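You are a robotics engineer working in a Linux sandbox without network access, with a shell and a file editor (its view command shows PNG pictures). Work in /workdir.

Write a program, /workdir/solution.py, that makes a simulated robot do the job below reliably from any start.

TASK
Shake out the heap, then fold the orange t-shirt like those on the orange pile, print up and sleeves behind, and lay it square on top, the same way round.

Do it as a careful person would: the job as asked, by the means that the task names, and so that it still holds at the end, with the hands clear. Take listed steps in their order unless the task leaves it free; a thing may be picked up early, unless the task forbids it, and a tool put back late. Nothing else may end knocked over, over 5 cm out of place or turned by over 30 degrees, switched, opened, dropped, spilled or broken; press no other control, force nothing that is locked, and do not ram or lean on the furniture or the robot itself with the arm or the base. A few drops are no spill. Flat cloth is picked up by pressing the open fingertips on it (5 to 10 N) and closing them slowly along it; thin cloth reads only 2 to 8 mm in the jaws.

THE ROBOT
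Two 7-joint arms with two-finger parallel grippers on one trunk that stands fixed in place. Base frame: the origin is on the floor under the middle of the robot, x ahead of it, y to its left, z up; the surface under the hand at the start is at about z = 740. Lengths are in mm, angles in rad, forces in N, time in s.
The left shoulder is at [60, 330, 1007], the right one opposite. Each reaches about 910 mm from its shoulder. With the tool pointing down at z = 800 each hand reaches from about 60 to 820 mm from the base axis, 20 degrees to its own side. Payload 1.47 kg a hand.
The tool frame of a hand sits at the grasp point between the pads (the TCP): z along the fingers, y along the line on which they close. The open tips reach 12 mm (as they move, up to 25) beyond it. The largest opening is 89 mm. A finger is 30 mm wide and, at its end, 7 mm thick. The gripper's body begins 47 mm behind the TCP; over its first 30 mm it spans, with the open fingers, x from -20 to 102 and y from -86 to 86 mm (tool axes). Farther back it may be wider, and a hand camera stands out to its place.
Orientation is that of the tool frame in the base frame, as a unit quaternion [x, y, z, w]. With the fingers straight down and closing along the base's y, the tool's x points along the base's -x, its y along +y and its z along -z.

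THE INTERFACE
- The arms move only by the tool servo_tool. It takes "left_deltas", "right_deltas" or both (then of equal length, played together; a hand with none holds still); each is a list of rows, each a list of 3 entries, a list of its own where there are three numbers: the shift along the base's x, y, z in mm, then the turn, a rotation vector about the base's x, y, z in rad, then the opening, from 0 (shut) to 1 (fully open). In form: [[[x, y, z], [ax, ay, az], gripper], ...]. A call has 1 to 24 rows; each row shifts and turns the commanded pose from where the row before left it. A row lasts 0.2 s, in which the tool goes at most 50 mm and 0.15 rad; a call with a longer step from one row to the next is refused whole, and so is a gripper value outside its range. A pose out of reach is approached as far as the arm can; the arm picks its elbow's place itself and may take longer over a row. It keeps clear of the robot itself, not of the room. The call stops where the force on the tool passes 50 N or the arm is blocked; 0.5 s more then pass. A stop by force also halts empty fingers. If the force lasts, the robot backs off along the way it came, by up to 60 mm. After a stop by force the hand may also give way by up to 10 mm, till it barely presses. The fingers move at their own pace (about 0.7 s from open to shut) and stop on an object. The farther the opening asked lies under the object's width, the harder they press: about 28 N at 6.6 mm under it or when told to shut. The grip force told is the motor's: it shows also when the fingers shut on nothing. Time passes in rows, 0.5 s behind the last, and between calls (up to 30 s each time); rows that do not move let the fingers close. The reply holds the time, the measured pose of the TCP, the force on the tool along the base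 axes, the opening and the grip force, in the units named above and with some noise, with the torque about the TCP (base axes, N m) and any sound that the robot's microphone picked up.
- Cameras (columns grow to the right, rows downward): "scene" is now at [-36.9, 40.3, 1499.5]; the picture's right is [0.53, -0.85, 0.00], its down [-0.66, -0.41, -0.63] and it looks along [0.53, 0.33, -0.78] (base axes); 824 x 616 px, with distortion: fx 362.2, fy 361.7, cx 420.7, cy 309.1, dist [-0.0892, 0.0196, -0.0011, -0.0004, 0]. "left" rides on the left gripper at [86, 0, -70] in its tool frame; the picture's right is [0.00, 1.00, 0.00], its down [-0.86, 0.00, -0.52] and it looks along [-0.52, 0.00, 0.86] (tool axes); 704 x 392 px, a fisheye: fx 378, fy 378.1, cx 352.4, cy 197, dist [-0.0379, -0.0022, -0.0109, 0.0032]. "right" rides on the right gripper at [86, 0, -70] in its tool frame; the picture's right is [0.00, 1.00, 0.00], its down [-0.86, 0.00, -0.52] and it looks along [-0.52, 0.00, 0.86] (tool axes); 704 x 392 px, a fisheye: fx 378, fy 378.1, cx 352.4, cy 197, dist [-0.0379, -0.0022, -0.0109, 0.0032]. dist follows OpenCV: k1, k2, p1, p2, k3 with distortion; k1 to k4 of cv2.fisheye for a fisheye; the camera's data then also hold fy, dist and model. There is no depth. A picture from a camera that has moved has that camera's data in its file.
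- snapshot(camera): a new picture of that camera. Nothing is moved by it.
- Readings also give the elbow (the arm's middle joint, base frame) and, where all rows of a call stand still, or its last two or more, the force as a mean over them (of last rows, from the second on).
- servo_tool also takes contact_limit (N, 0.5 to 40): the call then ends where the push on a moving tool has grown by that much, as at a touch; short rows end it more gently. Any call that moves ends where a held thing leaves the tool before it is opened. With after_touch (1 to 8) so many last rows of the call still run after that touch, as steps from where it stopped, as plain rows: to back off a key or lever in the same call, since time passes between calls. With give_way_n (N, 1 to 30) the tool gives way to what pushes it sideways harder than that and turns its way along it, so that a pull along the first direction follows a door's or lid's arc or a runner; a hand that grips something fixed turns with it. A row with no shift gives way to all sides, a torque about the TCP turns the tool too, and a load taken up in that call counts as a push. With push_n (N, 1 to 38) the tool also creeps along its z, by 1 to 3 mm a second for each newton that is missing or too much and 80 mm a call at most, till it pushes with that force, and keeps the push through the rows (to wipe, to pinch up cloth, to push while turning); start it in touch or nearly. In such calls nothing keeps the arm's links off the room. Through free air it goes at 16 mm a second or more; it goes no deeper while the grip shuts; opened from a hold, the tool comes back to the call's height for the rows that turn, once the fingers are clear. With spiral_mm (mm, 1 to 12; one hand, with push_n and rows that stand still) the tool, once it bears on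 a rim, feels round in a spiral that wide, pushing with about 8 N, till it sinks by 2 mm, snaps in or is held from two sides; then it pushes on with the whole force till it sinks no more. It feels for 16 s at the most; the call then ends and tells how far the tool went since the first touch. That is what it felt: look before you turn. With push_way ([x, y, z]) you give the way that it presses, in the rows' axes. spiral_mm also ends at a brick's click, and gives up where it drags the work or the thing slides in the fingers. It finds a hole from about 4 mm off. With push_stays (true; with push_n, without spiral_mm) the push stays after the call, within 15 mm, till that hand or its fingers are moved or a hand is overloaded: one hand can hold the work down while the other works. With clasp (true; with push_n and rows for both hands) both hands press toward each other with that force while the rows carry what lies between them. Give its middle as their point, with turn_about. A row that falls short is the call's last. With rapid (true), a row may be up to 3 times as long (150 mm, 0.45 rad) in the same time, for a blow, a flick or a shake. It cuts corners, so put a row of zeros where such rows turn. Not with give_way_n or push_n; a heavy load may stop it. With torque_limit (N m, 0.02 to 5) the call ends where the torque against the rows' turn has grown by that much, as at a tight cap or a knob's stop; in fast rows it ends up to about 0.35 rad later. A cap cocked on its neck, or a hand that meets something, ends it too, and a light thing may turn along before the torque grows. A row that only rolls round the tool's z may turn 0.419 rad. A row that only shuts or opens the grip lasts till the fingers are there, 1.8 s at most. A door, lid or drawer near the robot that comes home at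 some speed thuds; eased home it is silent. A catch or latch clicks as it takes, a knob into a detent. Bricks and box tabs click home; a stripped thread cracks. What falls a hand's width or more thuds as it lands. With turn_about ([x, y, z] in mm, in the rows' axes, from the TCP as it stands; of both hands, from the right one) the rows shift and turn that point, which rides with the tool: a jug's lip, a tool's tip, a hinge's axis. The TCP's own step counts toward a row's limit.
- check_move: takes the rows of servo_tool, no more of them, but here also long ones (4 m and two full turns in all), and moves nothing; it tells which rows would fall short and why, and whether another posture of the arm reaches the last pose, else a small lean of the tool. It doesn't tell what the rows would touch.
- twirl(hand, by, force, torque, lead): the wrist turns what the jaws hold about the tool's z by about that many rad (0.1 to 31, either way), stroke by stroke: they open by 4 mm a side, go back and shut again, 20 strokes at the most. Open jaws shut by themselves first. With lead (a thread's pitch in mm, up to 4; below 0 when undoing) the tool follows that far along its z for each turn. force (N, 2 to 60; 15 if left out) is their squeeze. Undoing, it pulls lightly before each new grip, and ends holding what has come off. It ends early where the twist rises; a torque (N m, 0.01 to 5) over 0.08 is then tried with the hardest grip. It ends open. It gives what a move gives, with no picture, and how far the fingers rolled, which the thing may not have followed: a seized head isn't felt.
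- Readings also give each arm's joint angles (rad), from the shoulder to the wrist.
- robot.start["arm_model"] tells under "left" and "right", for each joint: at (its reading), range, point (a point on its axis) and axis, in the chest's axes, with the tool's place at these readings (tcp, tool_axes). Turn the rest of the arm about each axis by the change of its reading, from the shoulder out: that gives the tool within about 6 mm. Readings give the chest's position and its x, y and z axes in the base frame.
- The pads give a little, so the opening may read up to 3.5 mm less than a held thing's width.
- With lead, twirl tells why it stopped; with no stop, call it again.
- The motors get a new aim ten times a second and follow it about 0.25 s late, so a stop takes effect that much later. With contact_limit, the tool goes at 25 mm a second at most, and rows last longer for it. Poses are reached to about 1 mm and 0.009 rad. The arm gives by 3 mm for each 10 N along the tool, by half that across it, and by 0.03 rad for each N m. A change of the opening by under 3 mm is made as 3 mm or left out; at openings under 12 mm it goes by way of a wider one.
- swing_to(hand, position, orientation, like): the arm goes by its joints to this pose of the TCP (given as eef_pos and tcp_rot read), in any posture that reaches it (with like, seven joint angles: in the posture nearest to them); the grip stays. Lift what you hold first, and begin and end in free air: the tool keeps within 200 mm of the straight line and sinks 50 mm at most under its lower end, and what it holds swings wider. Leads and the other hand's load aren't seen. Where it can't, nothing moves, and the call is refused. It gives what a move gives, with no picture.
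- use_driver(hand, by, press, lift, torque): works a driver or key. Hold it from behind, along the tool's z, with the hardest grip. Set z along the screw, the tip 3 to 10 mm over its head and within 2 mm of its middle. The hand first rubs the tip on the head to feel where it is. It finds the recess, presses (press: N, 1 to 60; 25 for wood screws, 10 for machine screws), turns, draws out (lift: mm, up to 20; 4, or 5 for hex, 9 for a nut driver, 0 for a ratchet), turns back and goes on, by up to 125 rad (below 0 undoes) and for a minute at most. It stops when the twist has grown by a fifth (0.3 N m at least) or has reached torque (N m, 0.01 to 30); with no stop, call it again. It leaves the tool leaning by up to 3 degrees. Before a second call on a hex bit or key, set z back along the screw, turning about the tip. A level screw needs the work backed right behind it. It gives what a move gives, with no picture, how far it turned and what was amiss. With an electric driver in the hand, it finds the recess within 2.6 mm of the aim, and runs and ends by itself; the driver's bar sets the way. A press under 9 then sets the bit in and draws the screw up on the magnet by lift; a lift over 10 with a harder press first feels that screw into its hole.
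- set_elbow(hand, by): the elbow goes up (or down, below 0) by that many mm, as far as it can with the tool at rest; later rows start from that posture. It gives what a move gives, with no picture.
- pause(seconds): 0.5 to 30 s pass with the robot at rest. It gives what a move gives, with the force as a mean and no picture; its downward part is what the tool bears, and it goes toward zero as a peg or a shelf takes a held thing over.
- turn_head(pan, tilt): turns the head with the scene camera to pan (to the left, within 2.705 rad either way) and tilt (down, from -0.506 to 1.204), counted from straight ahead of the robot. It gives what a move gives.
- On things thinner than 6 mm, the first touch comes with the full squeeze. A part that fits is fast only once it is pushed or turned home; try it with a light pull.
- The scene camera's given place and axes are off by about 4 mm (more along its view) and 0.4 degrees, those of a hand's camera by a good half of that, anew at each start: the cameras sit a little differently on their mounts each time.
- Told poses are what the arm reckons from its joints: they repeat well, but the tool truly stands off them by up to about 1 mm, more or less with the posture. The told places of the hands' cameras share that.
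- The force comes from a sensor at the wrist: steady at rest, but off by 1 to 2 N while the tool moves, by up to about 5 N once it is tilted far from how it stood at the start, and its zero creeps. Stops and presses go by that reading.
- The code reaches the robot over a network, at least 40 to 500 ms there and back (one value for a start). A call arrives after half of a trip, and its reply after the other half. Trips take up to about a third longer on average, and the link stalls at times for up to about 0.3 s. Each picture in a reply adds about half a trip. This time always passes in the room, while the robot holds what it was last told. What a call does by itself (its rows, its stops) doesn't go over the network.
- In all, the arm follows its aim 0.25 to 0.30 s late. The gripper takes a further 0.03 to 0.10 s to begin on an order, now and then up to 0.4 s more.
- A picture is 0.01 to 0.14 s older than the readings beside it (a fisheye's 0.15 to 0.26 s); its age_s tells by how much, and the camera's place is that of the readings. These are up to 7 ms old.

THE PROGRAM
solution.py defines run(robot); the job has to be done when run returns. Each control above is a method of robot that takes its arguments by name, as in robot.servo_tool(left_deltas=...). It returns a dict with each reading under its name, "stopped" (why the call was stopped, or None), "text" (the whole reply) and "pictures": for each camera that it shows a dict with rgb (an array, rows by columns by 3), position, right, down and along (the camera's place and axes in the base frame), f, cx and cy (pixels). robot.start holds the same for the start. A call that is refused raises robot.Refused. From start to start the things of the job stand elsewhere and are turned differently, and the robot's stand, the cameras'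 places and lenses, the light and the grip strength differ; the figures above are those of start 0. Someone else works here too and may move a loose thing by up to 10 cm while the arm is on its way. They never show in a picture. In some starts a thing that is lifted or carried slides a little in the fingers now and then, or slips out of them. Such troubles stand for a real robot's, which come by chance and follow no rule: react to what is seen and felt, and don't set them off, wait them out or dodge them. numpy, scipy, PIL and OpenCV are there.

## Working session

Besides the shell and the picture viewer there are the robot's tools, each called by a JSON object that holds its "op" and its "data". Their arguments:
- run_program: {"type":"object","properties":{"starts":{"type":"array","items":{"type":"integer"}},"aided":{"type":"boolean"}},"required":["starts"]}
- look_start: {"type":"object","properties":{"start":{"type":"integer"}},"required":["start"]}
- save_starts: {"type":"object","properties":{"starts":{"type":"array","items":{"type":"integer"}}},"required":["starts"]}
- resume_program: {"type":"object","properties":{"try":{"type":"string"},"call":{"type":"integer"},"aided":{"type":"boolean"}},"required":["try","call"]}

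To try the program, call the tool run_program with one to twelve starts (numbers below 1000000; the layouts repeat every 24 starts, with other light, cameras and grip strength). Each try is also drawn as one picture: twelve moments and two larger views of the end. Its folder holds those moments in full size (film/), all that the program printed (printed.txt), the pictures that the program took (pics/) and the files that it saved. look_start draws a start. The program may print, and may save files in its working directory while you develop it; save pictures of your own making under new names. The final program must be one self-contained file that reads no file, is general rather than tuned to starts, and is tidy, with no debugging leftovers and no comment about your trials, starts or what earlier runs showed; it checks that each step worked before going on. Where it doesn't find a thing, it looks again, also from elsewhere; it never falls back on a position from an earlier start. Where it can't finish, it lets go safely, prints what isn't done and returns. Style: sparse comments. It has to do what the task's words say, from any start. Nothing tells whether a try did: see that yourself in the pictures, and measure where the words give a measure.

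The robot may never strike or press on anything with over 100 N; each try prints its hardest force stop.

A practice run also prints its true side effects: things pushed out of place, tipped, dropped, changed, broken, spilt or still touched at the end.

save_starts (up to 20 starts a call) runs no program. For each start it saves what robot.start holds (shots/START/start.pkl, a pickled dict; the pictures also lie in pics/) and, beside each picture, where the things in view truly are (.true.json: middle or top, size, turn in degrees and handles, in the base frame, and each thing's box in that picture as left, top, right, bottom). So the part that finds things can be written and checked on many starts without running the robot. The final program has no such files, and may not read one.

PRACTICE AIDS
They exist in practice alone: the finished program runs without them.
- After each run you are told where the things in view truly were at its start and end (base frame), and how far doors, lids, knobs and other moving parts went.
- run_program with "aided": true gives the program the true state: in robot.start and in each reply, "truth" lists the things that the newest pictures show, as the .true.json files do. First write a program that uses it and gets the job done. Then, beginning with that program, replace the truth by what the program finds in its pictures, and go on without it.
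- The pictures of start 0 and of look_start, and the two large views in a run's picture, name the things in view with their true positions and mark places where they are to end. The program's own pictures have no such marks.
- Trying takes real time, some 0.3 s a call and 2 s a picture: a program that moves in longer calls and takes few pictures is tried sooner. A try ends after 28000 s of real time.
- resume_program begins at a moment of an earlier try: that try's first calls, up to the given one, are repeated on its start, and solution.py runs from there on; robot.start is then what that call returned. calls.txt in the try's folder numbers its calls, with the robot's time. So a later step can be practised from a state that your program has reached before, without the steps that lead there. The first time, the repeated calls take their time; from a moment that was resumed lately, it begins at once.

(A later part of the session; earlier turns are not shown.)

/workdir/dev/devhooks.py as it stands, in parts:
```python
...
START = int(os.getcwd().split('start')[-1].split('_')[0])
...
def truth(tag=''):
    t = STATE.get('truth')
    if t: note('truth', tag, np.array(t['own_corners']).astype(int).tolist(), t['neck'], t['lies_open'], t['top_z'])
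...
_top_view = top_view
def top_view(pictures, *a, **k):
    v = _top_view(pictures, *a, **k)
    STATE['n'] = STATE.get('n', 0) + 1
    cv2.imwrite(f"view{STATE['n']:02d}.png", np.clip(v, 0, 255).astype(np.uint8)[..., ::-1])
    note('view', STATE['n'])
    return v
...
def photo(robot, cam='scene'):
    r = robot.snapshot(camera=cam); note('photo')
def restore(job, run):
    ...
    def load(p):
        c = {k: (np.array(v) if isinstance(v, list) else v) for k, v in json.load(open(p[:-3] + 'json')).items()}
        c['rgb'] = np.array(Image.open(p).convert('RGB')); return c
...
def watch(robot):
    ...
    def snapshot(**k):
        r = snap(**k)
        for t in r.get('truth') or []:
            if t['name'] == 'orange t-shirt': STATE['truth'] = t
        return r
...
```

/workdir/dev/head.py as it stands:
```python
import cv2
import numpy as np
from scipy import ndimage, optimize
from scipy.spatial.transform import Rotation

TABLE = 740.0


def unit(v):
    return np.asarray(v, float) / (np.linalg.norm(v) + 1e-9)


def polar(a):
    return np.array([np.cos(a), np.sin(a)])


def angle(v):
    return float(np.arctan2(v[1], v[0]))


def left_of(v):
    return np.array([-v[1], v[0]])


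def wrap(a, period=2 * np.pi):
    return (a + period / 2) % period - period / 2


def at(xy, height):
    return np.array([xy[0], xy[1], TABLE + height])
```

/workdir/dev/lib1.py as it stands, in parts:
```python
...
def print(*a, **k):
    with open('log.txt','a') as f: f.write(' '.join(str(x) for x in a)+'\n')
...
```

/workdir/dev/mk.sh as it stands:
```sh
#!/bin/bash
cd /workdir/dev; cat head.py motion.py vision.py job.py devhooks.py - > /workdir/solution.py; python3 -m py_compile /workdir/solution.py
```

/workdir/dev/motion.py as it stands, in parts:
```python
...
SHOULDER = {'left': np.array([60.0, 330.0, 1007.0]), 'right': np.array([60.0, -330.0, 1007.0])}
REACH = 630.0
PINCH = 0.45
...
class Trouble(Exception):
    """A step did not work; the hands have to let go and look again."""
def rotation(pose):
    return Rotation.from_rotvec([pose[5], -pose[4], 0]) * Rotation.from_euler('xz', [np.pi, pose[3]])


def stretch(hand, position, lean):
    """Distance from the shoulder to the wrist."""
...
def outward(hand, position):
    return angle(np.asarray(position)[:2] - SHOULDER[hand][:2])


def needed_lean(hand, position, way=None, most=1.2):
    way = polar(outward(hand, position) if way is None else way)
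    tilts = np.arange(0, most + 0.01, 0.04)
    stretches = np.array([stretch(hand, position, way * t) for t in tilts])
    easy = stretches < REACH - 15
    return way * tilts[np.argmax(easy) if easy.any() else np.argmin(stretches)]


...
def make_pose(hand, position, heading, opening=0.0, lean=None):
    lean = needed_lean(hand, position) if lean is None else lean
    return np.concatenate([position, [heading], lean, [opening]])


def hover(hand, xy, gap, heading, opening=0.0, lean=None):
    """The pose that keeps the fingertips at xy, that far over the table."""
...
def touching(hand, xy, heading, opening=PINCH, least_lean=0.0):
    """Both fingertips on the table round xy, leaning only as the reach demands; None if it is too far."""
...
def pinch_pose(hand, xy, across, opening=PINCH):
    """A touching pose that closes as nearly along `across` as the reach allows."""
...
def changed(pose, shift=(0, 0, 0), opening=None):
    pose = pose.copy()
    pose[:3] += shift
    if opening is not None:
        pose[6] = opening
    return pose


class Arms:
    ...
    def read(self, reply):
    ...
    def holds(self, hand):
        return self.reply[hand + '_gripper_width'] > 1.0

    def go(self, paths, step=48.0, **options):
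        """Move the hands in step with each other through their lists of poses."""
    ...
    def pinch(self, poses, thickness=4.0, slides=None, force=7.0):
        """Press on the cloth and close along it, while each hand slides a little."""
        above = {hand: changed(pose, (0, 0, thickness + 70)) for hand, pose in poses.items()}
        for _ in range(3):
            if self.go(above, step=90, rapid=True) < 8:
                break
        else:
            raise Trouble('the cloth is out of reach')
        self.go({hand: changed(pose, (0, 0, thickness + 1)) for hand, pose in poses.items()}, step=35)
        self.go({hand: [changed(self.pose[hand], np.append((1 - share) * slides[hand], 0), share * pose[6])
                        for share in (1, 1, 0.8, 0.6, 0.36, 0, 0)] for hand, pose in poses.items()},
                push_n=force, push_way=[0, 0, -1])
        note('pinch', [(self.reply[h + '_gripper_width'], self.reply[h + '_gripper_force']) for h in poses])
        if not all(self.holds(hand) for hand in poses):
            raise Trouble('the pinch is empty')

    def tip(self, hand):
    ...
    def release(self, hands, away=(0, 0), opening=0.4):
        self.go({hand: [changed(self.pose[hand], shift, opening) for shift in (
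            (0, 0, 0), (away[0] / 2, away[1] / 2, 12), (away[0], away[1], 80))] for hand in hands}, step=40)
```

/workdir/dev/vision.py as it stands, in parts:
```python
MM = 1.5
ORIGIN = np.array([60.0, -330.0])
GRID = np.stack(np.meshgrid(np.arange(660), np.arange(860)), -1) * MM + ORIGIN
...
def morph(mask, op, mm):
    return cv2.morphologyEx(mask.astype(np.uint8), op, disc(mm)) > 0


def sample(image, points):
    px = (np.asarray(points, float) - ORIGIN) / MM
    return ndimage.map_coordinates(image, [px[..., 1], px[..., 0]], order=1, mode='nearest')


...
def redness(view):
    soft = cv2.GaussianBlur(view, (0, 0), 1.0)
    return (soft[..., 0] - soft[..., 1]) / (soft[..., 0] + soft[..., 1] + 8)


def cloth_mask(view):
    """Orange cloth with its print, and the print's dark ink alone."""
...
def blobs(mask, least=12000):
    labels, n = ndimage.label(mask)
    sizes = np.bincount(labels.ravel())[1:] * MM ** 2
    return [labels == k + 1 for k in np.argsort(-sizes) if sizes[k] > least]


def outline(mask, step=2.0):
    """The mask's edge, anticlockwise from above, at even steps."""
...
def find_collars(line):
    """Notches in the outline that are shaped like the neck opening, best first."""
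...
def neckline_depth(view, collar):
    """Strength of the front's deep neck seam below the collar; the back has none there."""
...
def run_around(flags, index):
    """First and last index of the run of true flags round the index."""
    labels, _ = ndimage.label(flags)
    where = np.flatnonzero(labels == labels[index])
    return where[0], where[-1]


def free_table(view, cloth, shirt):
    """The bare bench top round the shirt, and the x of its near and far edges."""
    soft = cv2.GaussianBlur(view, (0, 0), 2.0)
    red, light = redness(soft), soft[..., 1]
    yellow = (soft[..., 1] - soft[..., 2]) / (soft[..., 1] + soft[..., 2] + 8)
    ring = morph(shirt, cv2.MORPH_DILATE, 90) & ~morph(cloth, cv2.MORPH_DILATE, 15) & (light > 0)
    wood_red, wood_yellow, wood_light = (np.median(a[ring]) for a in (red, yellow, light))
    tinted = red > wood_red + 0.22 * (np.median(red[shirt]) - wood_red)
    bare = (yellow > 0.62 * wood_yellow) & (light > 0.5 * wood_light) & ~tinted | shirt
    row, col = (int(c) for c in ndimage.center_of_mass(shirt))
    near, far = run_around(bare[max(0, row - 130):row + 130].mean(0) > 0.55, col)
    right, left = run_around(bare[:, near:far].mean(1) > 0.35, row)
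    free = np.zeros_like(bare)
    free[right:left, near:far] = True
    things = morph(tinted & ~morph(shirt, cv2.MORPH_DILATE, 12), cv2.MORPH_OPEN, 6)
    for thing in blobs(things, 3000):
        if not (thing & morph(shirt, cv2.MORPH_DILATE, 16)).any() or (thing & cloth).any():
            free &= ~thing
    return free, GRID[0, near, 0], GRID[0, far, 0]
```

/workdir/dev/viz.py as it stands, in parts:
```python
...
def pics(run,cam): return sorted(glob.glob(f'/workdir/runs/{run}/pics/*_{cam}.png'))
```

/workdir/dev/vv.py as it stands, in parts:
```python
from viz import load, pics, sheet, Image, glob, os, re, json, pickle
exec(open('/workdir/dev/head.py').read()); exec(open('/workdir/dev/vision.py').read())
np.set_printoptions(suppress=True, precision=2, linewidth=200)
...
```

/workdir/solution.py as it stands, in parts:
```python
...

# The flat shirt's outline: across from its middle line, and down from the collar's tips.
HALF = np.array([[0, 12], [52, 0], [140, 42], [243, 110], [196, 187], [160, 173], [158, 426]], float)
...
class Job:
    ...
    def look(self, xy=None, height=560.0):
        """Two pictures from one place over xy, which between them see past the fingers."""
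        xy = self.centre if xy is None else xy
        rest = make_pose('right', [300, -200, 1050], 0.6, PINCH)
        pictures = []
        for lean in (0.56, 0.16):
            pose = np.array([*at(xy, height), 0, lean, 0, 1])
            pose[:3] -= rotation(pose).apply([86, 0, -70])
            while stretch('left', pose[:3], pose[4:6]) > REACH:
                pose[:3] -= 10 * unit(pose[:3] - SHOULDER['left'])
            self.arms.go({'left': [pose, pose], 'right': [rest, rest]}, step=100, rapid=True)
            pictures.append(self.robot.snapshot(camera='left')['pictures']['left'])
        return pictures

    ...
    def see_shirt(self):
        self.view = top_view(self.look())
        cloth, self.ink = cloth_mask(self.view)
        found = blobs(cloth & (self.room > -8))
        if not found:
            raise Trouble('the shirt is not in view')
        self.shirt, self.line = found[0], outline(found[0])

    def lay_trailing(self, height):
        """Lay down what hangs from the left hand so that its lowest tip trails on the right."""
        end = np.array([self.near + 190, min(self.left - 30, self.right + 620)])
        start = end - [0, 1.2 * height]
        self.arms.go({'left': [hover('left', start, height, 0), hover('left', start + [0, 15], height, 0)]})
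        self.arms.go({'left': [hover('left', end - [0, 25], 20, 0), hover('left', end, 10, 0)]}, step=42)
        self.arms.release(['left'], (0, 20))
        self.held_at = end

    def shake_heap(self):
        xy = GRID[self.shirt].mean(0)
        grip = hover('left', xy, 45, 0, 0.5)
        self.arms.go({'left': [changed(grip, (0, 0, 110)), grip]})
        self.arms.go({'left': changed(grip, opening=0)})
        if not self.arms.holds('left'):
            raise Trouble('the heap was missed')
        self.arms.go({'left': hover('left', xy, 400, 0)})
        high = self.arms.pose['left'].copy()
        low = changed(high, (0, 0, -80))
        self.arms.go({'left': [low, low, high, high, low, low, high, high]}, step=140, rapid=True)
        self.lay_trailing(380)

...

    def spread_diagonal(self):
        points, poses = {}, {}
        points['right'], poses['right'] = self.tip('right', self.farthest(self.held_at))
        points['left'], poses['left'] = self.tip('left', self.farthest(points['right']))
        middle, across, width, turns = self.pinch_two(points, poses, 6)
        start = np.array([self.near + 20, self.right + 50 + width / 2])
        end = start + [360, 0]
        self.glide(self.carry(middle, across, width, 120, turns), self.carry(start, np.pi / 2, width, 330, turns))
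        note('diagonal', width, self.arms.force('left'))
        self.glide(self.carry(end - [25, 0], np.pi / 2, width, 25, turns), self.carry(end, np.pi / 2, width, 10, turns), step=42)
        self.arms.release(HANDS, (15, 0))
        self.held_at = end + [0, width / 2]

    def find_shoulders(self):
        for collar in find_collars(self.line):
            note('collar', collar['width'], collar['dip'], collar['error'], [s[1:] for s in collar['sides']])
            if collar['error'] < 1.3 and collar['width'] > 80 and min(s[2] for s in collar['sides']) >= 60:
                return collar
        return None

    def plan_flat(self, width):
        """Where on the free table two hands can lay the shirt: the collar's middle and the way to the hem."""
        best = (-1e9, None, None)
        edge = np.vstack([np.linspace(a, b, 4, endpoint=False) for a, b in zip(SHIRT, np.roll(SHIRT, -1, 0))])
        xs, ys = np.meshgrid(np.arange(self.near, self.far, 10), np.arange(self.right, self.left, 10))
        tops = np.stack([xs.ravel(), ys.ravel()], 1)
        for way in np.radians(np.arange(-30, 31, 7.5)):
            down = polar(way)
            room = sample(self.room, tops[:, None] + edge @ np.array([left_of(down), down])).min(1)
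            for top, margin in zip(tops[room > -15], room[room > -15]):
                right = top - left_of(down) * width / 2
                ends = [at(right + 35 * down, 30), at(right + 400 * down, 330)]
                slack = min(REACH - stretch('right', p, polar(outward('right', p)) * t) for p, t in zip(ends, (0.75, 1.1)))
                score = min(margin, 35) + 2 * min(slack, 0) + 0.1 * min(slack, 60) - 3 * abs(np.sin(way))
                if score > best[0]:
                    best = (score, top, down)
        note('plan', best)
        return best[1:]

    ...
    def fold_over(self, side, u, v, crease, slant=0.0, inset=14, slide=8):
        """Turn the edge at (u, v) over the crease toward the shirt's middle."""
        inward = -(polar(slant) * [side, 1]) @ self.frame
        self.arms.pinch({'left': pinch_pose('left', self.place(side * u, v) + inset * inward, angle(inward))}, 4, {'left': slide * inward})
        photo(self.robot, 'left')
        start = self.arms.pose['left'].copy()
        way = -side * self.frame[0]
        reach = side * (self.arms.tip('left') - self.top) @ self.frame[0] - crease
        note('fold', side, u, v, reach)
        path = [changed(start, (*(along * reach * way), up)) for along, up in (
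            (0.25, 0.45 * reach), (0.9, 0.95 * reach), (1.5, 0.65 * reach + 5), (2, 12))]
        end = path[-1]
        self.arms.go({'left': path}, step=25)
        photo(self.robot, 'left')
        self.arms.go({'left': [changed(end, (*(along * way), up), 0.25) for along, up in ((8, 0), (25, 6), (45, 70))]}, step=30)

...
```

View /tmp/v.png

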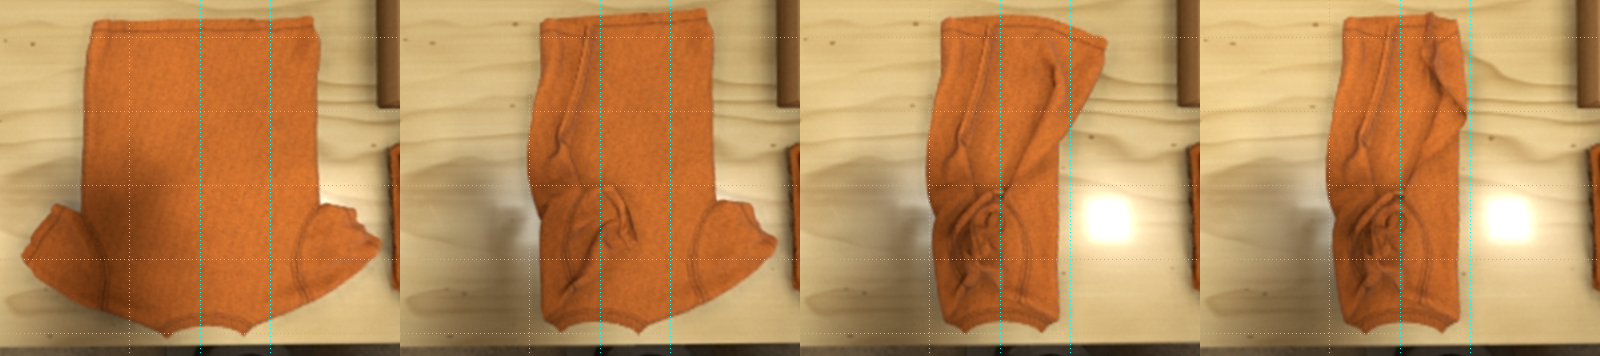

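```bash
cd /workdir/dev; cp job.py job_old1.py; python3 - <<'E'
s=open('vision.py').read()
i=s.index("def free_table")
s=s[:i]+'''def bench(view, cloth, shirt):
    """Where the bare bench top shows round the shirt, and the things that stand on it."""
    soft = cv2.GaussianBlur(view, (0, 0), 2.0)
    red, light = redness(soft), soft[..., 1]
    yellow = (soft[..., 1] - soft[..., 2]) / (soft[..., 1] + soft[..., 2] + 8)
    ring = morph(shirt, cv2.MORPH_DILATE, 90) & ~morph(cloth, cv2.MORPH_DILATE, 15) & (light > 0)
    wood_red, wood_yellow, wood_light = (np.median(a[ring]) for a in (red, yellow, light))
    tinted = red > wood_red + 0.22 * (np.median(red[shirt]) - wood_red)
    bare = (yellow > 0.62 * wood_yellow) & (light > 0.5 * wood_light) & ~tinted
    things = np.zeros_like(bare)
    beside = morph(shirt, cv2.MORPH_DILATE, 16)
    for thing in blobs(morph(tinted & ~morph(shirt, cv2.MORPH_DILATE, 12), cv2.MORPH_OPEN, 6), 3000):
        if not (thing & beside).any() or (thing & cloth).any():
            things |= ndimage.binary_fill_holes(thing)
    return bare, things


def signed_distance(mask):
    inside, outside = (cv2.distanceTransform(m.astype(np.uint8), cv2.DIST_L2, 5) for m in (mask, ~mask))
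    return (inside - outside) * MM


def pile_like(blob, ink):
    """Whether a blob is a neat rectangle with the print on it."""
    _, size, _ = cv2.minAreaRect(outline(blob).astype(np.float32))
    return (150 < min(size) < 270 and max(size) < 310 and blob.sum() * MM ** 2 > 0.82 * size[0] * size[1]
            and (blob & ink).sum() * MM ** 2 > 1500)


'''
open('vision.py','w').write(s)
E
cat > job.py <<'E'
# The flat shirt's outline: across from its middle line, and down from the collar's tips.
LENGTH = 426.0
HALF = np.array([[0, 12], [52, 0], [140, 42], [243, 110], [196, 187], [160, 173], [158, LENGTH]])
SHIRT = np.vstack([HALF, HALF[:0:-1] * [-1, 1]])
SIDES = dict(zip(HANDS, (1, -1)))
PILE = 42.0
P = dict(hold=91, crease=102, hem=86, sweep=15, drag=-10, high=275, low=200, back=-25, end=0, endgap=20, bite=0.5, du=76, dv=27, squeeze=None)


class Job:
    def __init__(self, robot):
        self.robot = robot
        self.arms = Arms(robot)
        self.centre = np.array([470.0, 380.0])
        self.held_at = None

    def look(self, xy=None, height=560.0):
        """Two pictures from one place over xy, which between them see past the fingers."""
        xy = self.centre if xy is None else xy
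        rest = make_pose('right', [300, -250, 1050], 0.6, PINCH)
        pictures = []
        for lean in (0.56, 0.16):
            pose = np.array([*at(xy, height), 0, lean, 0, 1])
            pose[:3] -= rotation(pose).apply([86, 0, -70])
            while stretch('left', pose[:3], pose[4:6]) > REACH:
                pose[:3] -= 10 * unit(pose[:3] - SHOULDER['left'])
            self.arms.go({'left': [pose, pose], 'right': [rest, rest]}, step=100, rapid=True)
            pictures.append(self.robot.snapshot(camera='left')['pictures']['left'])
        return pictures

    def survey(self):
        """Find the heap, the pile and the free part of the bench."""
        for shift in ((0, 0), (0, -180), (60, 120), (-80, -320)):
            self.view = top_view(self.look(self.centre + shift))
            cloth, self.ink = cloth_mask(self.view)
            found = blobs(cloth)
            piles = [b for b in found if pile_like(b, self.ink)]
            heaps = [b for b in found if not pile_like(b, self.ink)]
            if piles and heaps:
                break
        else:
            raise Trouble('the heap or the pile is not in view')
        self.pile = GRID[piles[0]].mean(0)
        self.shirt, self.line = heaps[0], outline(heaps[0])
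        bare, self.things = bench(self.view, cloth, self.shirt)
        bare |= self.shirt
        row, col = (int(c) for c in ndimage.center_of_mass(self.shirt))
        near, far = run_around(bare[max(0, row - 130):row + 130].mean(0) > 0.55, col)
        right, left = run_around(bare[:, near:far].mean(1) > 0.35, row)
        self.bench = np.zeros_like(bare)
        self.bench[right:left, near:far] = True
        self.near, self.far = GRID[0, near, 0], GRID[0, far, 0]
        self.measure_room()
        self.centre = np.array([(self.near + self.far) / 2 - 20, (self.left + self.right) / 2])
        note('survey', self.near, self.far, self.right, self.left)

    def measure_room(self):
        free = self.bench & ~self.things
        self.room, self.clear = signed_distance(free), signed_distance(~self.things)
        first, last = (int((self.near + x - ORIGIN[0]) / MM) for x in (20, 420))
        rows, _ = ndimage.label(free[:, first:last].all(1))
        ys = GRID[rows == np.argmax(np.bincount(rows)[1:]) + 1, 0, 1]
        self.right, self.left = ys[0], ys[-1]

    def see_shirt(self):
        self.view = top_view(self.look())
        cloth, self.ink = cloth_mask(self.view)
        found = blobs(cloth)
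        piles = [b for b in found if pile_like(b, self.ink) and np.linalg.norm(GRID[b].mean(0) - self.pile) < 160]
        others = [b for b in found if not any(b is pile for pile in piles)]
        if piles and others:
            self.pile = GRID[piles[0]].mean(0)
            bare, things = bench(self.view, cloth, others[0])
            self.things = morph(self.things & ~bare, cv2.MORPH_OPEN, 6) | things
            self.measure_room()
        else:
            others = blobs(cloth & (self.clear > 0), 3000)
        if not others:
            raise Trouble('the shirt is not in view')
        self.shirt, self.line = others[0], outline(others[0])

    def lay_trailing(self, height):
        """Lay down what hangs from the left hand so that its lowest tip trails on the right."""
        end = np.array([self.near + 190, min(self.left - 30, self.right + 620)])
        start = end - [0, 1.2 * height]
        self.arms.go({'left': [hover('left', start, height, 0), hover('left', start + [0, 15], height, 0)]})
        self.arms.go({'left': [hover('left', end - [0, 25], 20, 0), hover('left', end, 10, 0)]}, step=42)
        self.arms.release(['left'], (0, 20))
        self.held_at = end

    def shake_heap(self):
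        xy = GRID[self.shirt].mean(0)
        grip = hover('left', xy, 45, 0, 0.5)
        self.arms.go({'left': [changed(grip, (0, 0, 110)), grip]})
        self.arms.go({'left': changed(grip, opening=0)})
        if not self.arms.holds('left'):
            raise Trouble('the heap was missed')
        self.arms.go({'left': hover('left', xy, 400, 0)})
        high = self.arms.pose['left'].copy()
        low = changed(high, (0, 0, -80))
        self.arms.go({'left': [low, low, high, high, low, low, high, high]}, step=140, rapid=True)
        self.lay_trailing(380)

    def farthest(self, place):
        return np.argmax(np.linalg.norm(self.line - place, axis=1) * (sample(self.clear, self.line) > 25))

    def tip(self, k):
        """A point of the outline, and the way from there into the cloth."""
        around = self.line[np.arange(k - 15, k + 16) % len(self.line)]
        return self.line[k], unit(around.mean(0) - self.line[k])

    def take(self, edges, thickness=5.0, inset=14.0):
        """Pinch the cloth's edge, given for each hand as a point and the way into the cloth."""
        self.arms.pinch({hand: pinch_pose(hand, xy + inset * inward, angle(inward)) for hand, (xy, inward) in edges.items()},
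                        thickness, {hand: 6 * inward for hand, (_, inward) in edges.items()})

    def hang(self, k):
        self.take({'left': self.tip(k)})
        self.arms.go({'left': hover('left', self.arms.tip('left'), 300, 0)})
        self.lay_trailing(520)

    def grip(self):
        """The middle between the hands, the angle from right to left, their distance and how each is turned."""
        left, right = (self.arms.tip(hand) for hand in HANDS)
        across = angle(left - right)
        return (left + right) / 2, across, np.linalg.norm(left - right), {h: self.arms.pose[h][3] - across for h in HANDS}

    @staticmethod
    def carry(middle, across, width, gap, turns):
        return {hand: hover(hand, middle + side * width / 2 * polar(across), gap, across + turns[hand])
                for hand, side in SIDES.items()}

    def glide(self, *stations, **options):
        return self.arms.go({hand: [poses[hand] for poses in stations] for hand in HANDS}, **options)

    def spread_diagonal(self):
        right = self.tip(self.farthest(self.held_at))
        self.take({'left': self.tip(self.farthest(right[0])), 'right': right})
        middle, across, width, turns = self.grip()
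        start = np.array([self.near + 20, self.right + 50 + width / 2])
        end = start + [360, 0]
        self.glide(self.carry(middle, across, width, 120, turns), self.carry(start, np.pi / 2, width + 10, 330, turns))
        note('diagonal', width)
        self.glide(self.carry(end - [25, 0], np.pi / 2, width + 10, 25, turns),
                   self.carry(end, np.pi / 2, width + 10, 10, turns), step=42)
        self.arms.release(HANDS, (15, 0))
        self.held_at = end + [0, width / 2]

    def find_collar(self, straight=60):
        for collar in find_collars(self.line):
            note('collar', collar['width'], collar['dip'], collar['error'], [s[1:] for s in collar['sides']])
            if collar['error'] < 1.3 and collar['width'] > 80 and min(s[2] for s in collar['sides']) >= straight:
                return collar
        return None

    def face_up(self, collar):
        strength = neckline_depth(self.view, collar)
        note('face', strength, (self.ink & self.shirt).sum() * MM ** 2)
        return strength > 0.028 or (self.ink & self.shirt).sum() * MM ** 2 > 2500

    def nearest(self, place):
        return np.argmin(np.linalg.norm(self.line - place, axis=1))

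    def shoulders(self, collar):
        """The shoulder edges for the two hands, and whether the print would face the robot once they are lifted."""
        across, down = collar['frame']
        edges = []
        for side, (end, _, _) in zip((-1, 1), collar['sides']):
            tip = collar['middle'] + side * across * collar['width'] / 2
            along = unit(end - tip)
            edges.append((self.line[self.nearest(tip + P['hold'] * along)], side * left_of(along)))
        edges.sort(key=lambda edge: -(edge[0] @ polar(1.1)))
        top_faces_robot = down @ left_of(edges[0][0] - edges[1][0]) > 0
        return dict(zip(HANDS, edges)), top_faces_robot == self.face_up(collar)

    def sleeve_beyond(self, collar, shoulder):
        across, down = collar['frame']
        return self.nearest(collar['middle'] + np.sign((shoulder - collar['middle']) @ across) * 265 * across + 110 * down)

    def plan_flat(self, width):
        """Where on the free table two hands can lay the shirt: the collar's middle and the way to the hem."""
        best = (-np.inf, None, None)
        edge = np.vstack([np.linspace(a, b, 4, endpoint=False) for a, b in zip(SHIRT, np.roll(SHIRT, -1, 0))])
        xs, ys = np.meshgrid(np.arange(self.near, self.near + 160, 10), np.arange(self.right + 150, self.left - 150, 10))
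        tops = np.stack([xs.ravel(), ys.ravel()], 1)
        for way in np.radians(np.arange(-30, 16, 5)):
            down = polar(way)
            spots = tops[:, None] + edge @ np.array([left_of(down), down])
            for top, room, clear in zip(tops, sample(self.room, spots).min(1), sample(self.clear, spots).min(1)):
                right = top - left_of(down) * width / 2
                ends = [at(right + 35 * down, 30), at(right + 420 * down, 340)]
                slack = min(REACH - stretch('right', p, polar(outward('right', p)) * t) for p, t in zip(ends, (0.75, 1.1)))
                score = 2 * min(room, 25) + min(clear, 60) + min(slack, 0) + 0.1 * min(slack, 60) - 20 * abs(way)
                if score > best[0]:
                    best = (score, top, down, room, clear, slack)
        note('plan', best)
        return best[1:3]

    def lay_by_shoulders(self, collar, edges):
        self.take(edges, 4)
        middle, across, width, turns = self.grip()
        held = (middle - collar['middle']) @ collar['frame'][1]
        top, way = self.plan_flat(width)
        end = top + (held - 5) * way
        hanging = LENGTH - held

        def station(ahead, gap):
            return self.carry(end + ahead * way, angle(way) + np.pi / 2, width + 8, gap, turns)

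        self.glide(self.carry(middle, across, width, 150, turns), station(hanging + 25, hanging + 35), step=45)
        note('shoulders', width, held)
        self.glide(station(hanging - 35, hanging - 5), station(25, 25), station(0, 8), step=42)
        self.arms.release(HANDS, -15 * way)
        self.held_at = end

    def set_frame(self, collar):
        """The shirt's own axes: from the collar's middle toward the middle of its lower body."""
        self.top = collar['middle']
        points = GRID[self.shirt] - self.top
        lower = points[points @ collar['frame'][1] > 215]
        down = unit(lower.mean(0)) if len(lower) else collar['frame'][1]
        self.frame = np.array([left_of(down), down])

    @property
    def own(self):
        return (self.line - self.top) @ self.frame.T

    def place(self, u, v):
        return self.top + np.array([u, v]) @ self.frame

    def edge_at(self, side, v):
        own = self.own
        return (side * own[np.abs(own[:, 1] - v) < 6, 0]).max(initial=0)

    def lies_flat(self, collar):
        """Whether the shirt lies open, print down, with its collar toward the robot."""
        self.set_frame(collar)
        own = self.own
        sides = [self.edge_at(side, v) for side in (1, -1) for v in (215, 260, 305)]
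        sleeves = [(side * own[own[:, 1] < 215, 0]).max() for side in (1, -1)]
        hem = own[np.abs(own[:, 0]) < 60, 1].max()
        skew = angle(self.frame @ collar['frame'][1]) - np.pi / 2
        note('flat', sides, sleeves, hem, skew, angle(self.frame[1]))
        return (130 < min(sides) and max(sides) < 185 and min(sleeves) > 178 and hem > LENGTH - 35 and abs(skew) < 0.15
                and self.frame[1, 0] > 0.75 and not self.face_up(collar))

    def sleeve_tip(self, side):
        own = self.own
        return own[np.argmax(np.where(own[:, 1] < 230, own @ (polar(0.1) * [side, 1]), 0))]

    def spread_sleeve(self, side):
        inward = -(polar(0.35) * [side, 1]) @ self.frame
        self.take({'left': (self.place(*self.sleeve_tip(side)), inward)}, 6, 12)
        shift = self.place(side * 212, 108) - self.arms.tip('left')
        start = self.arms.pose['left'].copy()
        self.arms.go({'left': [changed(start, (*(share * shift - back * inward), up), opening) for share, back, up, opening in (
            (0.4, 0, 14, 0), (1, 0, 10, 0), (1, 6, 8, 0.25), (1, 18, 14, 0.25), (1, 18, 80, 0.25))]}, step=30)

    def fold_over(self, side, u, v, crease, slant=0.0):
        """Turn the edge at (u, v) over the crease toward the shirt's middle."""
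        self.take({'left': (self.place(side * u, v), -(polar(slant) * [side, 1]) @ self.frame)}, 4, 13)
        start = self.arms.pose['left'].copy()
        way = -side * self.frame[0]
        reach = side * (self.arms.tip('left') - self.top) @ self.frame[0] - crease
        note('fold', side, u, v, reach)
        path = [changed(start, (*(along * reach * way), up)) for along, up in (
            (0.25, 0.45 * reach), (0.9, 0.9 * reach), (1.5, 0.6 * reach + 5), (2, 14))]
        self.arms.go({'left': path}, step=25)
        self.arms.go({'left': [changed(path[-1], (*(share * P['sweep'] * way), up), 0.25)
                               for share, up in ((0.1, 0), (0.2, 0), (1, 14), (1.5, 70))]}, step=30)

    def refresh(self):
        self.see_shirt()
        collars = [c for c in find_collars(self.line) if np.linalg.norm(c['middle'] - self.top) < 40]
        if collars:
            self.top = collars[0]['middle']
        note('edges', len(collars), self.top, *[[int(self.edge_at(side, v)) for v in range(40, 420, 40)] for side in (1, -1)])

    def fold_sides(self):
        for side in (1, -1):
            for _ in range(2):
                u, v = self.sleeve_tip(side)
                note('sleeve', u, v)
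                if abs(u) > 228:
                    break
                self.spread_sleeve(side)
                self.refresh()
        for side in (1, -1):
            u, v = self.own[self.nearest(self.place(side * 222, 148))]
            self.fold_over(side, abs(u), v, P['crease'], 0.45)
            self.refresh()
            own = self.own
            corner = own[np.argmax(own @ unit([side, 0.8]) * (own[:, 1] > 300))]
            v = corner[1] - 28
            self.fold_over(side, self.edge_at(side, v), v, P['hem'])
            self.refresh()

    def see_pile(self):
        view = top_view(self.look(self.pile, 480), PILE - 8)
        cloth, ink = cloth_mask(view)
        pile = min(blobs(cloth), key=lambda b: np.linalg.norm(GRID[b].mean(0) - self.pile))
        centre, size, turn = cv2.minAreaRect(outline(pile).astype(np.float32))
        self.pile, self.pile_way = np.array(centre), polar(wrap(np.radians(turn), np.pi / 2))
        note('pile', self.pile, size, np.degrees(angle(self.pile_way)))

    def drape(self):
        across, down = self.frame

        def heading(hand, xy, way):
            return outward(hand, xy) + np.clip(angle(way) + SIDES[hand] * 1.45 - outward(hand, xy), -2.75, 2.75)

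        spots = {hand: self.place(side * min(P['du'], self.edge_at(side, 45) - 14), P['dv']) for hand, side in SIDES.items()}
        poses = {hand: touching(hand, xy, heading(hand, xy, down), P['bite'], 0.2) for hand, xy in spots.items()}
        if any(pose is None for pose in poses.values()):
            raise Trouble('the shoulders are out of reach')
        self.arms.pinch(poses, 7, {hand: 8 * down for hand in HANDS})
        middle, _, width, _ = self.grip()
        aside, held = self.frame @ (middle - self.top)
        hanging = LENGTH - held
        note('drape', width, aside, held)

        def station(xy, way, gap):
            poses = {}
            for hand, side in SIDES.items():
                spot = xy + side * (width + 6) / 2 * left_of(way)
                lean = needed_lean(hand, at(spot, gap + 24))
                lean += side * left_of(way) * min(0, -0.2 - side * lean @ left_of(way))
                poses[hand] = hover(hand, spot, gap, heading(hand, spot, way), lean=lean)
            return poses

        self.glide(station(middle + 15 * down, down, 50), station(middle + 130 * down, down, 220),
                   station(middle + 240 * down, down, hanging + 80), step=35)
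        way = self.pile_way
        fold = self.pile - 111 * way + aside * left_of(way)

        def over(along, gap):
            return station(fold + along * way, way, PILE + gap)

        self.glide(over(175, hanging + 38), over(175, hanging + 20), step=30)
        photo(self.robot)
        self.glide(over(140, hanging - 15), over(P['drag'], P['high']), step=25)
        photo(self.robot)
        self.glide(over(P['back'], P['low']), step=25)
        photo(self.robot)
        end = 222 - held + P['end']
        self.glide(over(end - 30, P['endgap'] + 30), over(end, P['endgap']), step=25)
        photo(self.robot)
        self.arms.go({hand: [changed(self.arms.pose[hand], (*(along * way), up), 0.25)
                             for along, up in ((2, 0), (4, 0), (35, 0), (55, 70))] for hand in HANDS}, step=30)

    def let_go(self):
        """Lay down whatever still hangs from a hand, and raise both hands."""
        holding = [hand for hand in HANDS if self.arms.holds(hand) and self.arms.pose[hand][6] < 0.05]
        free = {hand: changed(self.arms.pose[hand], (0, 0, max(0, TABLE + 130 - self.arms.pose[hand][2])), PINCH)
                for hand in HANDS if hand not in holding}
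        if free:
            self.arms.go(free)
        if not holding:
            return
        if all(self.arms.pose[hand][2] < TABLE + 70 for hand in holding):
            return self.arms.release(holding)
        if holding == ['left']:
            self.arms.go({'right': make_pose('right', [300, -330, 1050], 0.3, PINCH)})
            self.arms.go({'left': hover('left', self.arms.tip('left'), 540, 0)})
            return self.lay_trailing(520)
        if holding == ['right']:
            self.arms.go({'left': make_pose('left', [330, 560, 1150], 0.3, PINCH)})
            spot = np.array([self.near + 170, self.right + 170])
            turn = outward('right', spot)
            self.arms.go({'right': [hover('right', self.arms.tip('right'), 500, turn), hover('right', spot, 480, turn),
                                    hover('right', spot, 40, turn)]})
        else:
            middle, across, width, turns = self.grip()
            spot = np.array([self.near + 170, self.right + 60 + width / 2])
            self.glide(self.carry(middle, across, width, 470, turns), self.carry(spot + [120, 0], np.pi / 2, width, 470, turns),
                       self.carry(spot, np.pi / 2, width, 30, turns))
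        self.arms.release(holding)
        self.held_at = self.arms.tip(holding[0])

    def open_out(self, last):
        """One step toward the flat shirt. Returns the step's name, or 'flat' when none is needed."""
        self.see_shirt()
        truth(last)
        collar = self.find_collar()
        if collar and last == 'shoulders' and self.lies_flat(collar):
            return 'flat'
        if collar and last in ('diagonal', 'shoulders'):
            edges, print_faces_robot = self.shoulders(collar)
            if print_faces_robot:
                self.lay_by_shoulders(collar, edges)
                return 'shoulders'
            self.hang(self.sleeve_beyond(collar, edges['right'][0]))
            return 'hang'
        if last == 'hang':
            if collar:
                note('early', self.shoulders(collar)[1])
            self.spread_diagonal()
            return 'diagonal'
        self.hang(self.farthest(self.held_at))
        return 'hang'


E
python3 - <<'E'
s=open('/workdir/dev/devhooks.py').read()
s=s.replace("r = robot.snapshot(camera=cam); note('photo')","r = robot.snapshot(camera=cam); truth('photo')")
open('/workdir/dev/devhooks.py','w').write(s)
s=open('/workdir/dev/motion.py').read()
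s=s.replace("""        if not all(self.holds(hand) for hand in poses):
            raise Trouble('the pinch is empty')
""","""        weak = [hand for hand in poses if self.reply[hand + '_gripper_force'] < 12]
        if weak and P['squeeze']:
            self.go({hand: [changed(self.pose[hand], opening=o) for o in (P['squeeze'], 0)] for hand in weak})
            note('squeeze', [(self.reply[h + '_gripper_width'], self.reply[h + '_gripper_force']) for h in weak])
        if not all(self.holds(hand) for hand in poses):
            raise Trouble('the pinch is empty')
""")
open('/workdir/dev/motion.py','w').write(s)
E
cat > main1.py <<'E'
def run(robot):
    watch(robot)
    k=ORDER.index(START)
    P.update(VARY(k)); note('P',P)
    job=Job(robot)
    job.survey()
    robot.turn_head(pan=0.1,tilt=1.05)
    last='start'
    for n in range(8):
        try:
            if last=='start':
                job.shake_heap(); last='heap'
            else: last=job.open_out(last)
            if last=='flat':
                job.fold_sides(); job.see_pile(); job.drape(); break
        except Trouble as e:
            note('TROUBLE',e); job.let_go()
            if last=='flat': break
            if last=='start': job.see_shirt()
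            else: last='lost'
    top_view(job.look(job.pile,480),PILE+15); truth('end')
E
python3 - <<'E'
import sys; sys.path.insert(0,'/workdir/dev')
from vv import *
exec(open('/workdir/dev/motion.py').read()); exec(open('/workdir/dev/job.py').read())
note=lambda *a: print('  ',*a)
import time
for run in ['008_start3','008_start8','008_start12','008_start15','008_start0','008_start7']:
    ps=[load(p) for p in pics(run,'left')[1:]]
    j=Job.__new__(Job); j.centre=np.array([470.,380]); print(run)
    j.look=lambda *a: ps[:2] if run[-1] not in '07' else ps[:1]
    t=time.time(); j.survey(); j.plan_flat(260); print('  t',time.time()-t)
    if len(ps)>=10:
        for k in (4,6,8):
            j.look=lambda *a: ps[k:k+2]; j.see_shirt(); c=j.find_collar(); print('  ',j.right,j.left,j.pile)
            if c: print('  ',j.shoulders(c)[1], j.lies_flat(c))
E
```

```text
008_start3
   survey 345.0 802.5 30.0 739.5
   plan (np.float64(74.4552112194118), array([355., 310.]), array([1., 0.]), np.float32(11.5), np.float32(56.5), np.float64(-4.586171618716548))
  t 0.7902483940124512
   collar 98.63933518663141 11.120787394133758 1.141551608238426 [(np.float64(0.39667811297619193), 96), (np.float64(0.5873824899674476), 96)]
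   30.0 739.5 [508.32 -94.71]
   face 0.011454352 0.0
   flat [np.float64(44.173726676247114), np.float64(10.272548414671974), np.float64(0.0), np.float64(145.20235660222153), np.float64(93.53946758895012), np.float64(0.0)] [np.float64(263.4009264461782), np.float64(147.23701861152114)] 269.2990326228723 -0.5640863728680885 -0.5632743745641039
   True False
   collar 107.01661512478599 11.641665480898904 0.4792699669925808 [(np.float64(0.40824437879640285), 96), (np.float64(0.4643359396561456), 96)]
   31.5 739.5 [508.36 -94.85]
   face 0.009563266 0.0
   flat [np.float64(161.53667832869883), np.float64(131.00193396819895), np.float64(104.30105522504316), np.float64(178.62017244458744), np.float64(121.34270906510997), np.float64(113.30942314175282)] [np.float64(257.97998237965487), np.float64(232.06615963621704)] 452.3943789139309 -0.13758448605156626 -0.879894385587078
   True False
   collar 106.79387812595256 11.999348162040011 0.9026156085992172 [(np.float64(0.4347627112299661), 96), (np.float64(0.5101076850182439), 96)]
   30.0 739.5 [508.89 -94.53]
   face 0.012354909 0.0
   flat [np.float64(160.45393652153038), np.float64(157.7266304058721), np.float64(156.45855385197615), np.float64(154.57095506352687), np.float64(153.79053388439888), np.float64(154.64623389039988)] [np.float64(222.96298921690178), np.float64(215.12743920121758)] 425.3637396288299 -0.016996186809030034 -0.0052953181498916506
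   face 0.012354909 0.0
   True True
008_start8
   survey 249.0 784.5 30.0 738.0
   plan (np.float64(114.25467074800567), array([289., 340.]), array([ 1.  , -0.09]), np.float32(36.967903), np.float32(63.210426), np.float64(60.90538176181906))
  t 0.7199294567108154
   collar 98.11169964508814 8.926713311411651 0.5976580667716452 [(np.float64(0.4218546658750859), 96), (np.float64(0.4572024866730041), 96)]
   30.0 738.0 [391.2 -93.3]
   face 0.014115383 0.0
   flat [np.float64(54.88557625278885), np.float64(17.825598844298586), np.float64(0.0), np.float64(117.53009813952822), np.float64(96.59264474415846), np.float64(0.0)] [np.float64(260.5278592708783), np.float64(123.43090399769147)] 279.7066869775223 -0.6532744495590638 -0.6223736329741352
   True False
   collar 104.80718056159405 11.710957742455367 0.5572244681441652 [(np.float64(0.45133716758637815), 96), (np.float64(0.4767199494372737), 96)]
   30.0 738.0 [391.1  -93.21]
   face 0.013223177 0.0
   flat [np.float64(140.01179005351688), np.float64(111.25096543163625), np.float64(82.03036041423027), np.float64(175.62901180472318), np.float64(108.41121634353739), np.float64(97.51715752326352)] [np.float64(256.5308091389083), np.float64(221.37043257971578)] 460.03066851151885 -0.20835885180438996 -0.932613074649926
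   True False
   collar 105.5568444002312 13.559530850062105 0.6487721094439793 [(np.float64(0.47843939197270763), 96), (np.float64(0.4402224824971146), 96)]
   30.0 738.0 [391.57 -93.35]
   face 0.017418118 0.0
   flat [np.float64(152.5903601118427), np.float64(151.43240528516517), np.float64(151.8238879285129), np.float64(155.81799968834346), np.float64(156.73697653031618), np.float64(157.79105877183807)] [np.float64(221.33260817152484), np.float64(199.08649332349228)] 414.1136856839441 -0.05915082769842761 -0.04491439478316061
   face 0.017418118 0.0
   True True
008_start12
   survey 297.0 802.5 49.5 787.5
   plan (np.float64(112.58215142862883), array([327. , 319.5]), array([ 1.  , -0.09]), np.float32(26.967901), np.float32(63.337555), np.float64(43.27480680623171))
  t 0.7228007316589355
   49.5 787.5 [ 431.33 -103.63]
   collar 101.78288889451036 11.010505743006517 0.7545365909684626 [(np.float64(0.41655211586514485), 96), (np.float64(0.37417539374431574), 96)]
   49.5 787.5 [ 431.95 -103.58]
   face 0.062056284 3298.5
   flat [np.float64(133.82687131754727), np.float64(102.8430477296708), np.float64(74.01935882817347), np.float64(172.89989611235563), np.float64(103.2718576775006), np.float64(92.59743051572588)] [np.float64(254.5597522162318), np.float64(215.9135445027107)] 450.53384971371736 -0.25726667008153203 -0.9687862688446298
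   False False
   49.5 787.5 [ 431.39 -103.46]
008_start15
   survey 291.0 799.5 126.0 786.0
   plan (np.float64(101.8620588892433), array([321., 446.]), array([ 0.98, -0.17]), np.float32(22.470295), np.float32(64.002525), np.float64(4.121274884467994))
  t 0.6258900165557861
   126.0 786.0 [443.18   9.11]
   collar 102.93533983100295 8.68896154394856 0.6691683241141783 [(np.float64(0.4267691756827968), 96), (np.float64(0.3643858780924734), 96)]
   127.5 786.0 [443.36   9.76]
   face 0.08907644 3399.75
   flat [np.float64(125.36311172907358), np.float64(100.26652230309764), np.float64(72.44661736677652), np.float64(173.46992843126517), np.float64(99.6999698023896), np.float64(88.97629712255002)] [np.float64(256.4587158588692), np.float64(211.7259869510377)] 447.384363779773 -0.24271767287580137 -0.9751860072927976
   False False
   127.5 786.0 [443.52   9.73]
008_start0Traceback (most recent call last):
  File "<stdin>", line 10, in <module>
  File "<string>", line 42, in survey
Trouble: the heap or the pile is not in view
```

```bash
cd /workdir/dev; python3 - <<'E'
import json
for s in range(24):
    t=json.load(open(f'/workdir/shots/{s}/pics/000_scene.true.json'))['things']
    h=[x for x in t if x['name']=='orange t-shirt']; p=[x for x in t if x['name'].startswith('folded')]
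    print(s, h[0]['centre'][:2] if h else None, p[0]['centre'][:2] if p else None, p[0]['yaw'] if p else '', end=' | ')
E
(echo "ORDER=[0,1,2,4,5,6,7,10,11,13,18,23]
def VARY(k): return dict(hold=(91,130)[k%2], squeeze=(None,0.04,0.14)[k%3])"; cat main1.py) | ./mk.sh
```

```text
0 [441.0, 376.0] [353.0, 34.0] -83.0 | 1 [419.0, 384.0] [356.0, 15.0] -94.0 | 2 [469.0, 434.0] [387.0, 42.0] -88.0 | 3 [569.0, 334.0] [512.0, -80.0] -88.0 | 4 [419.0, 434.0] [326.0, 1.0] -89.0 | 5 [569.0, 334.0] [504.0, -46.0] -87.0 | 6 [519.0, 434.0] [442.0, 63.0] -82.0 | 7 [469.0, 434.0] [404.0, 36.0] -96.0 | 8 [469.0, 334.0] [391.0, -80.0] -95.0 | 9 [419.0, 384.0] [335.0, -21.0] -88.0 | 10 [519.0, 334.0] [448.0, -48.0] -79.0 | 11 [419.0, 434.0] [355.0, 47.0] -88.0 | 12 [541.0, 376.0] [432.0, -91.0] -91.0 | 13 [469.0, 334.0] [392.0, -78.0] -84.0 | 14 [469.0, 384.0] [410.0, 40.0] -84.0 | 15 [541.0, 376.0] [451.0, 24.0] -96.0 | 16 [491.0, 426.0] [399.0, -14.0] -83.0 | 17 [569.0, 334.0] [507.0, -112.0] -91.0 | 18 [469.0, 384.0] [403.0, -64.0] -86.0 | 19 [469.0, 434.0] [396.0, 113.0] -96.0 | 20 [441.0, 376.0] [354.0, 38.0] -80.0 | 21 [569.0, 334.0] [486.0, -35.0] -93.0 | 22 [491.0, 426.0] [383.0, 68.0] -85.0 | 23 [491.0, 426.0] [405.0, 9.0] -92.0 | 
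```

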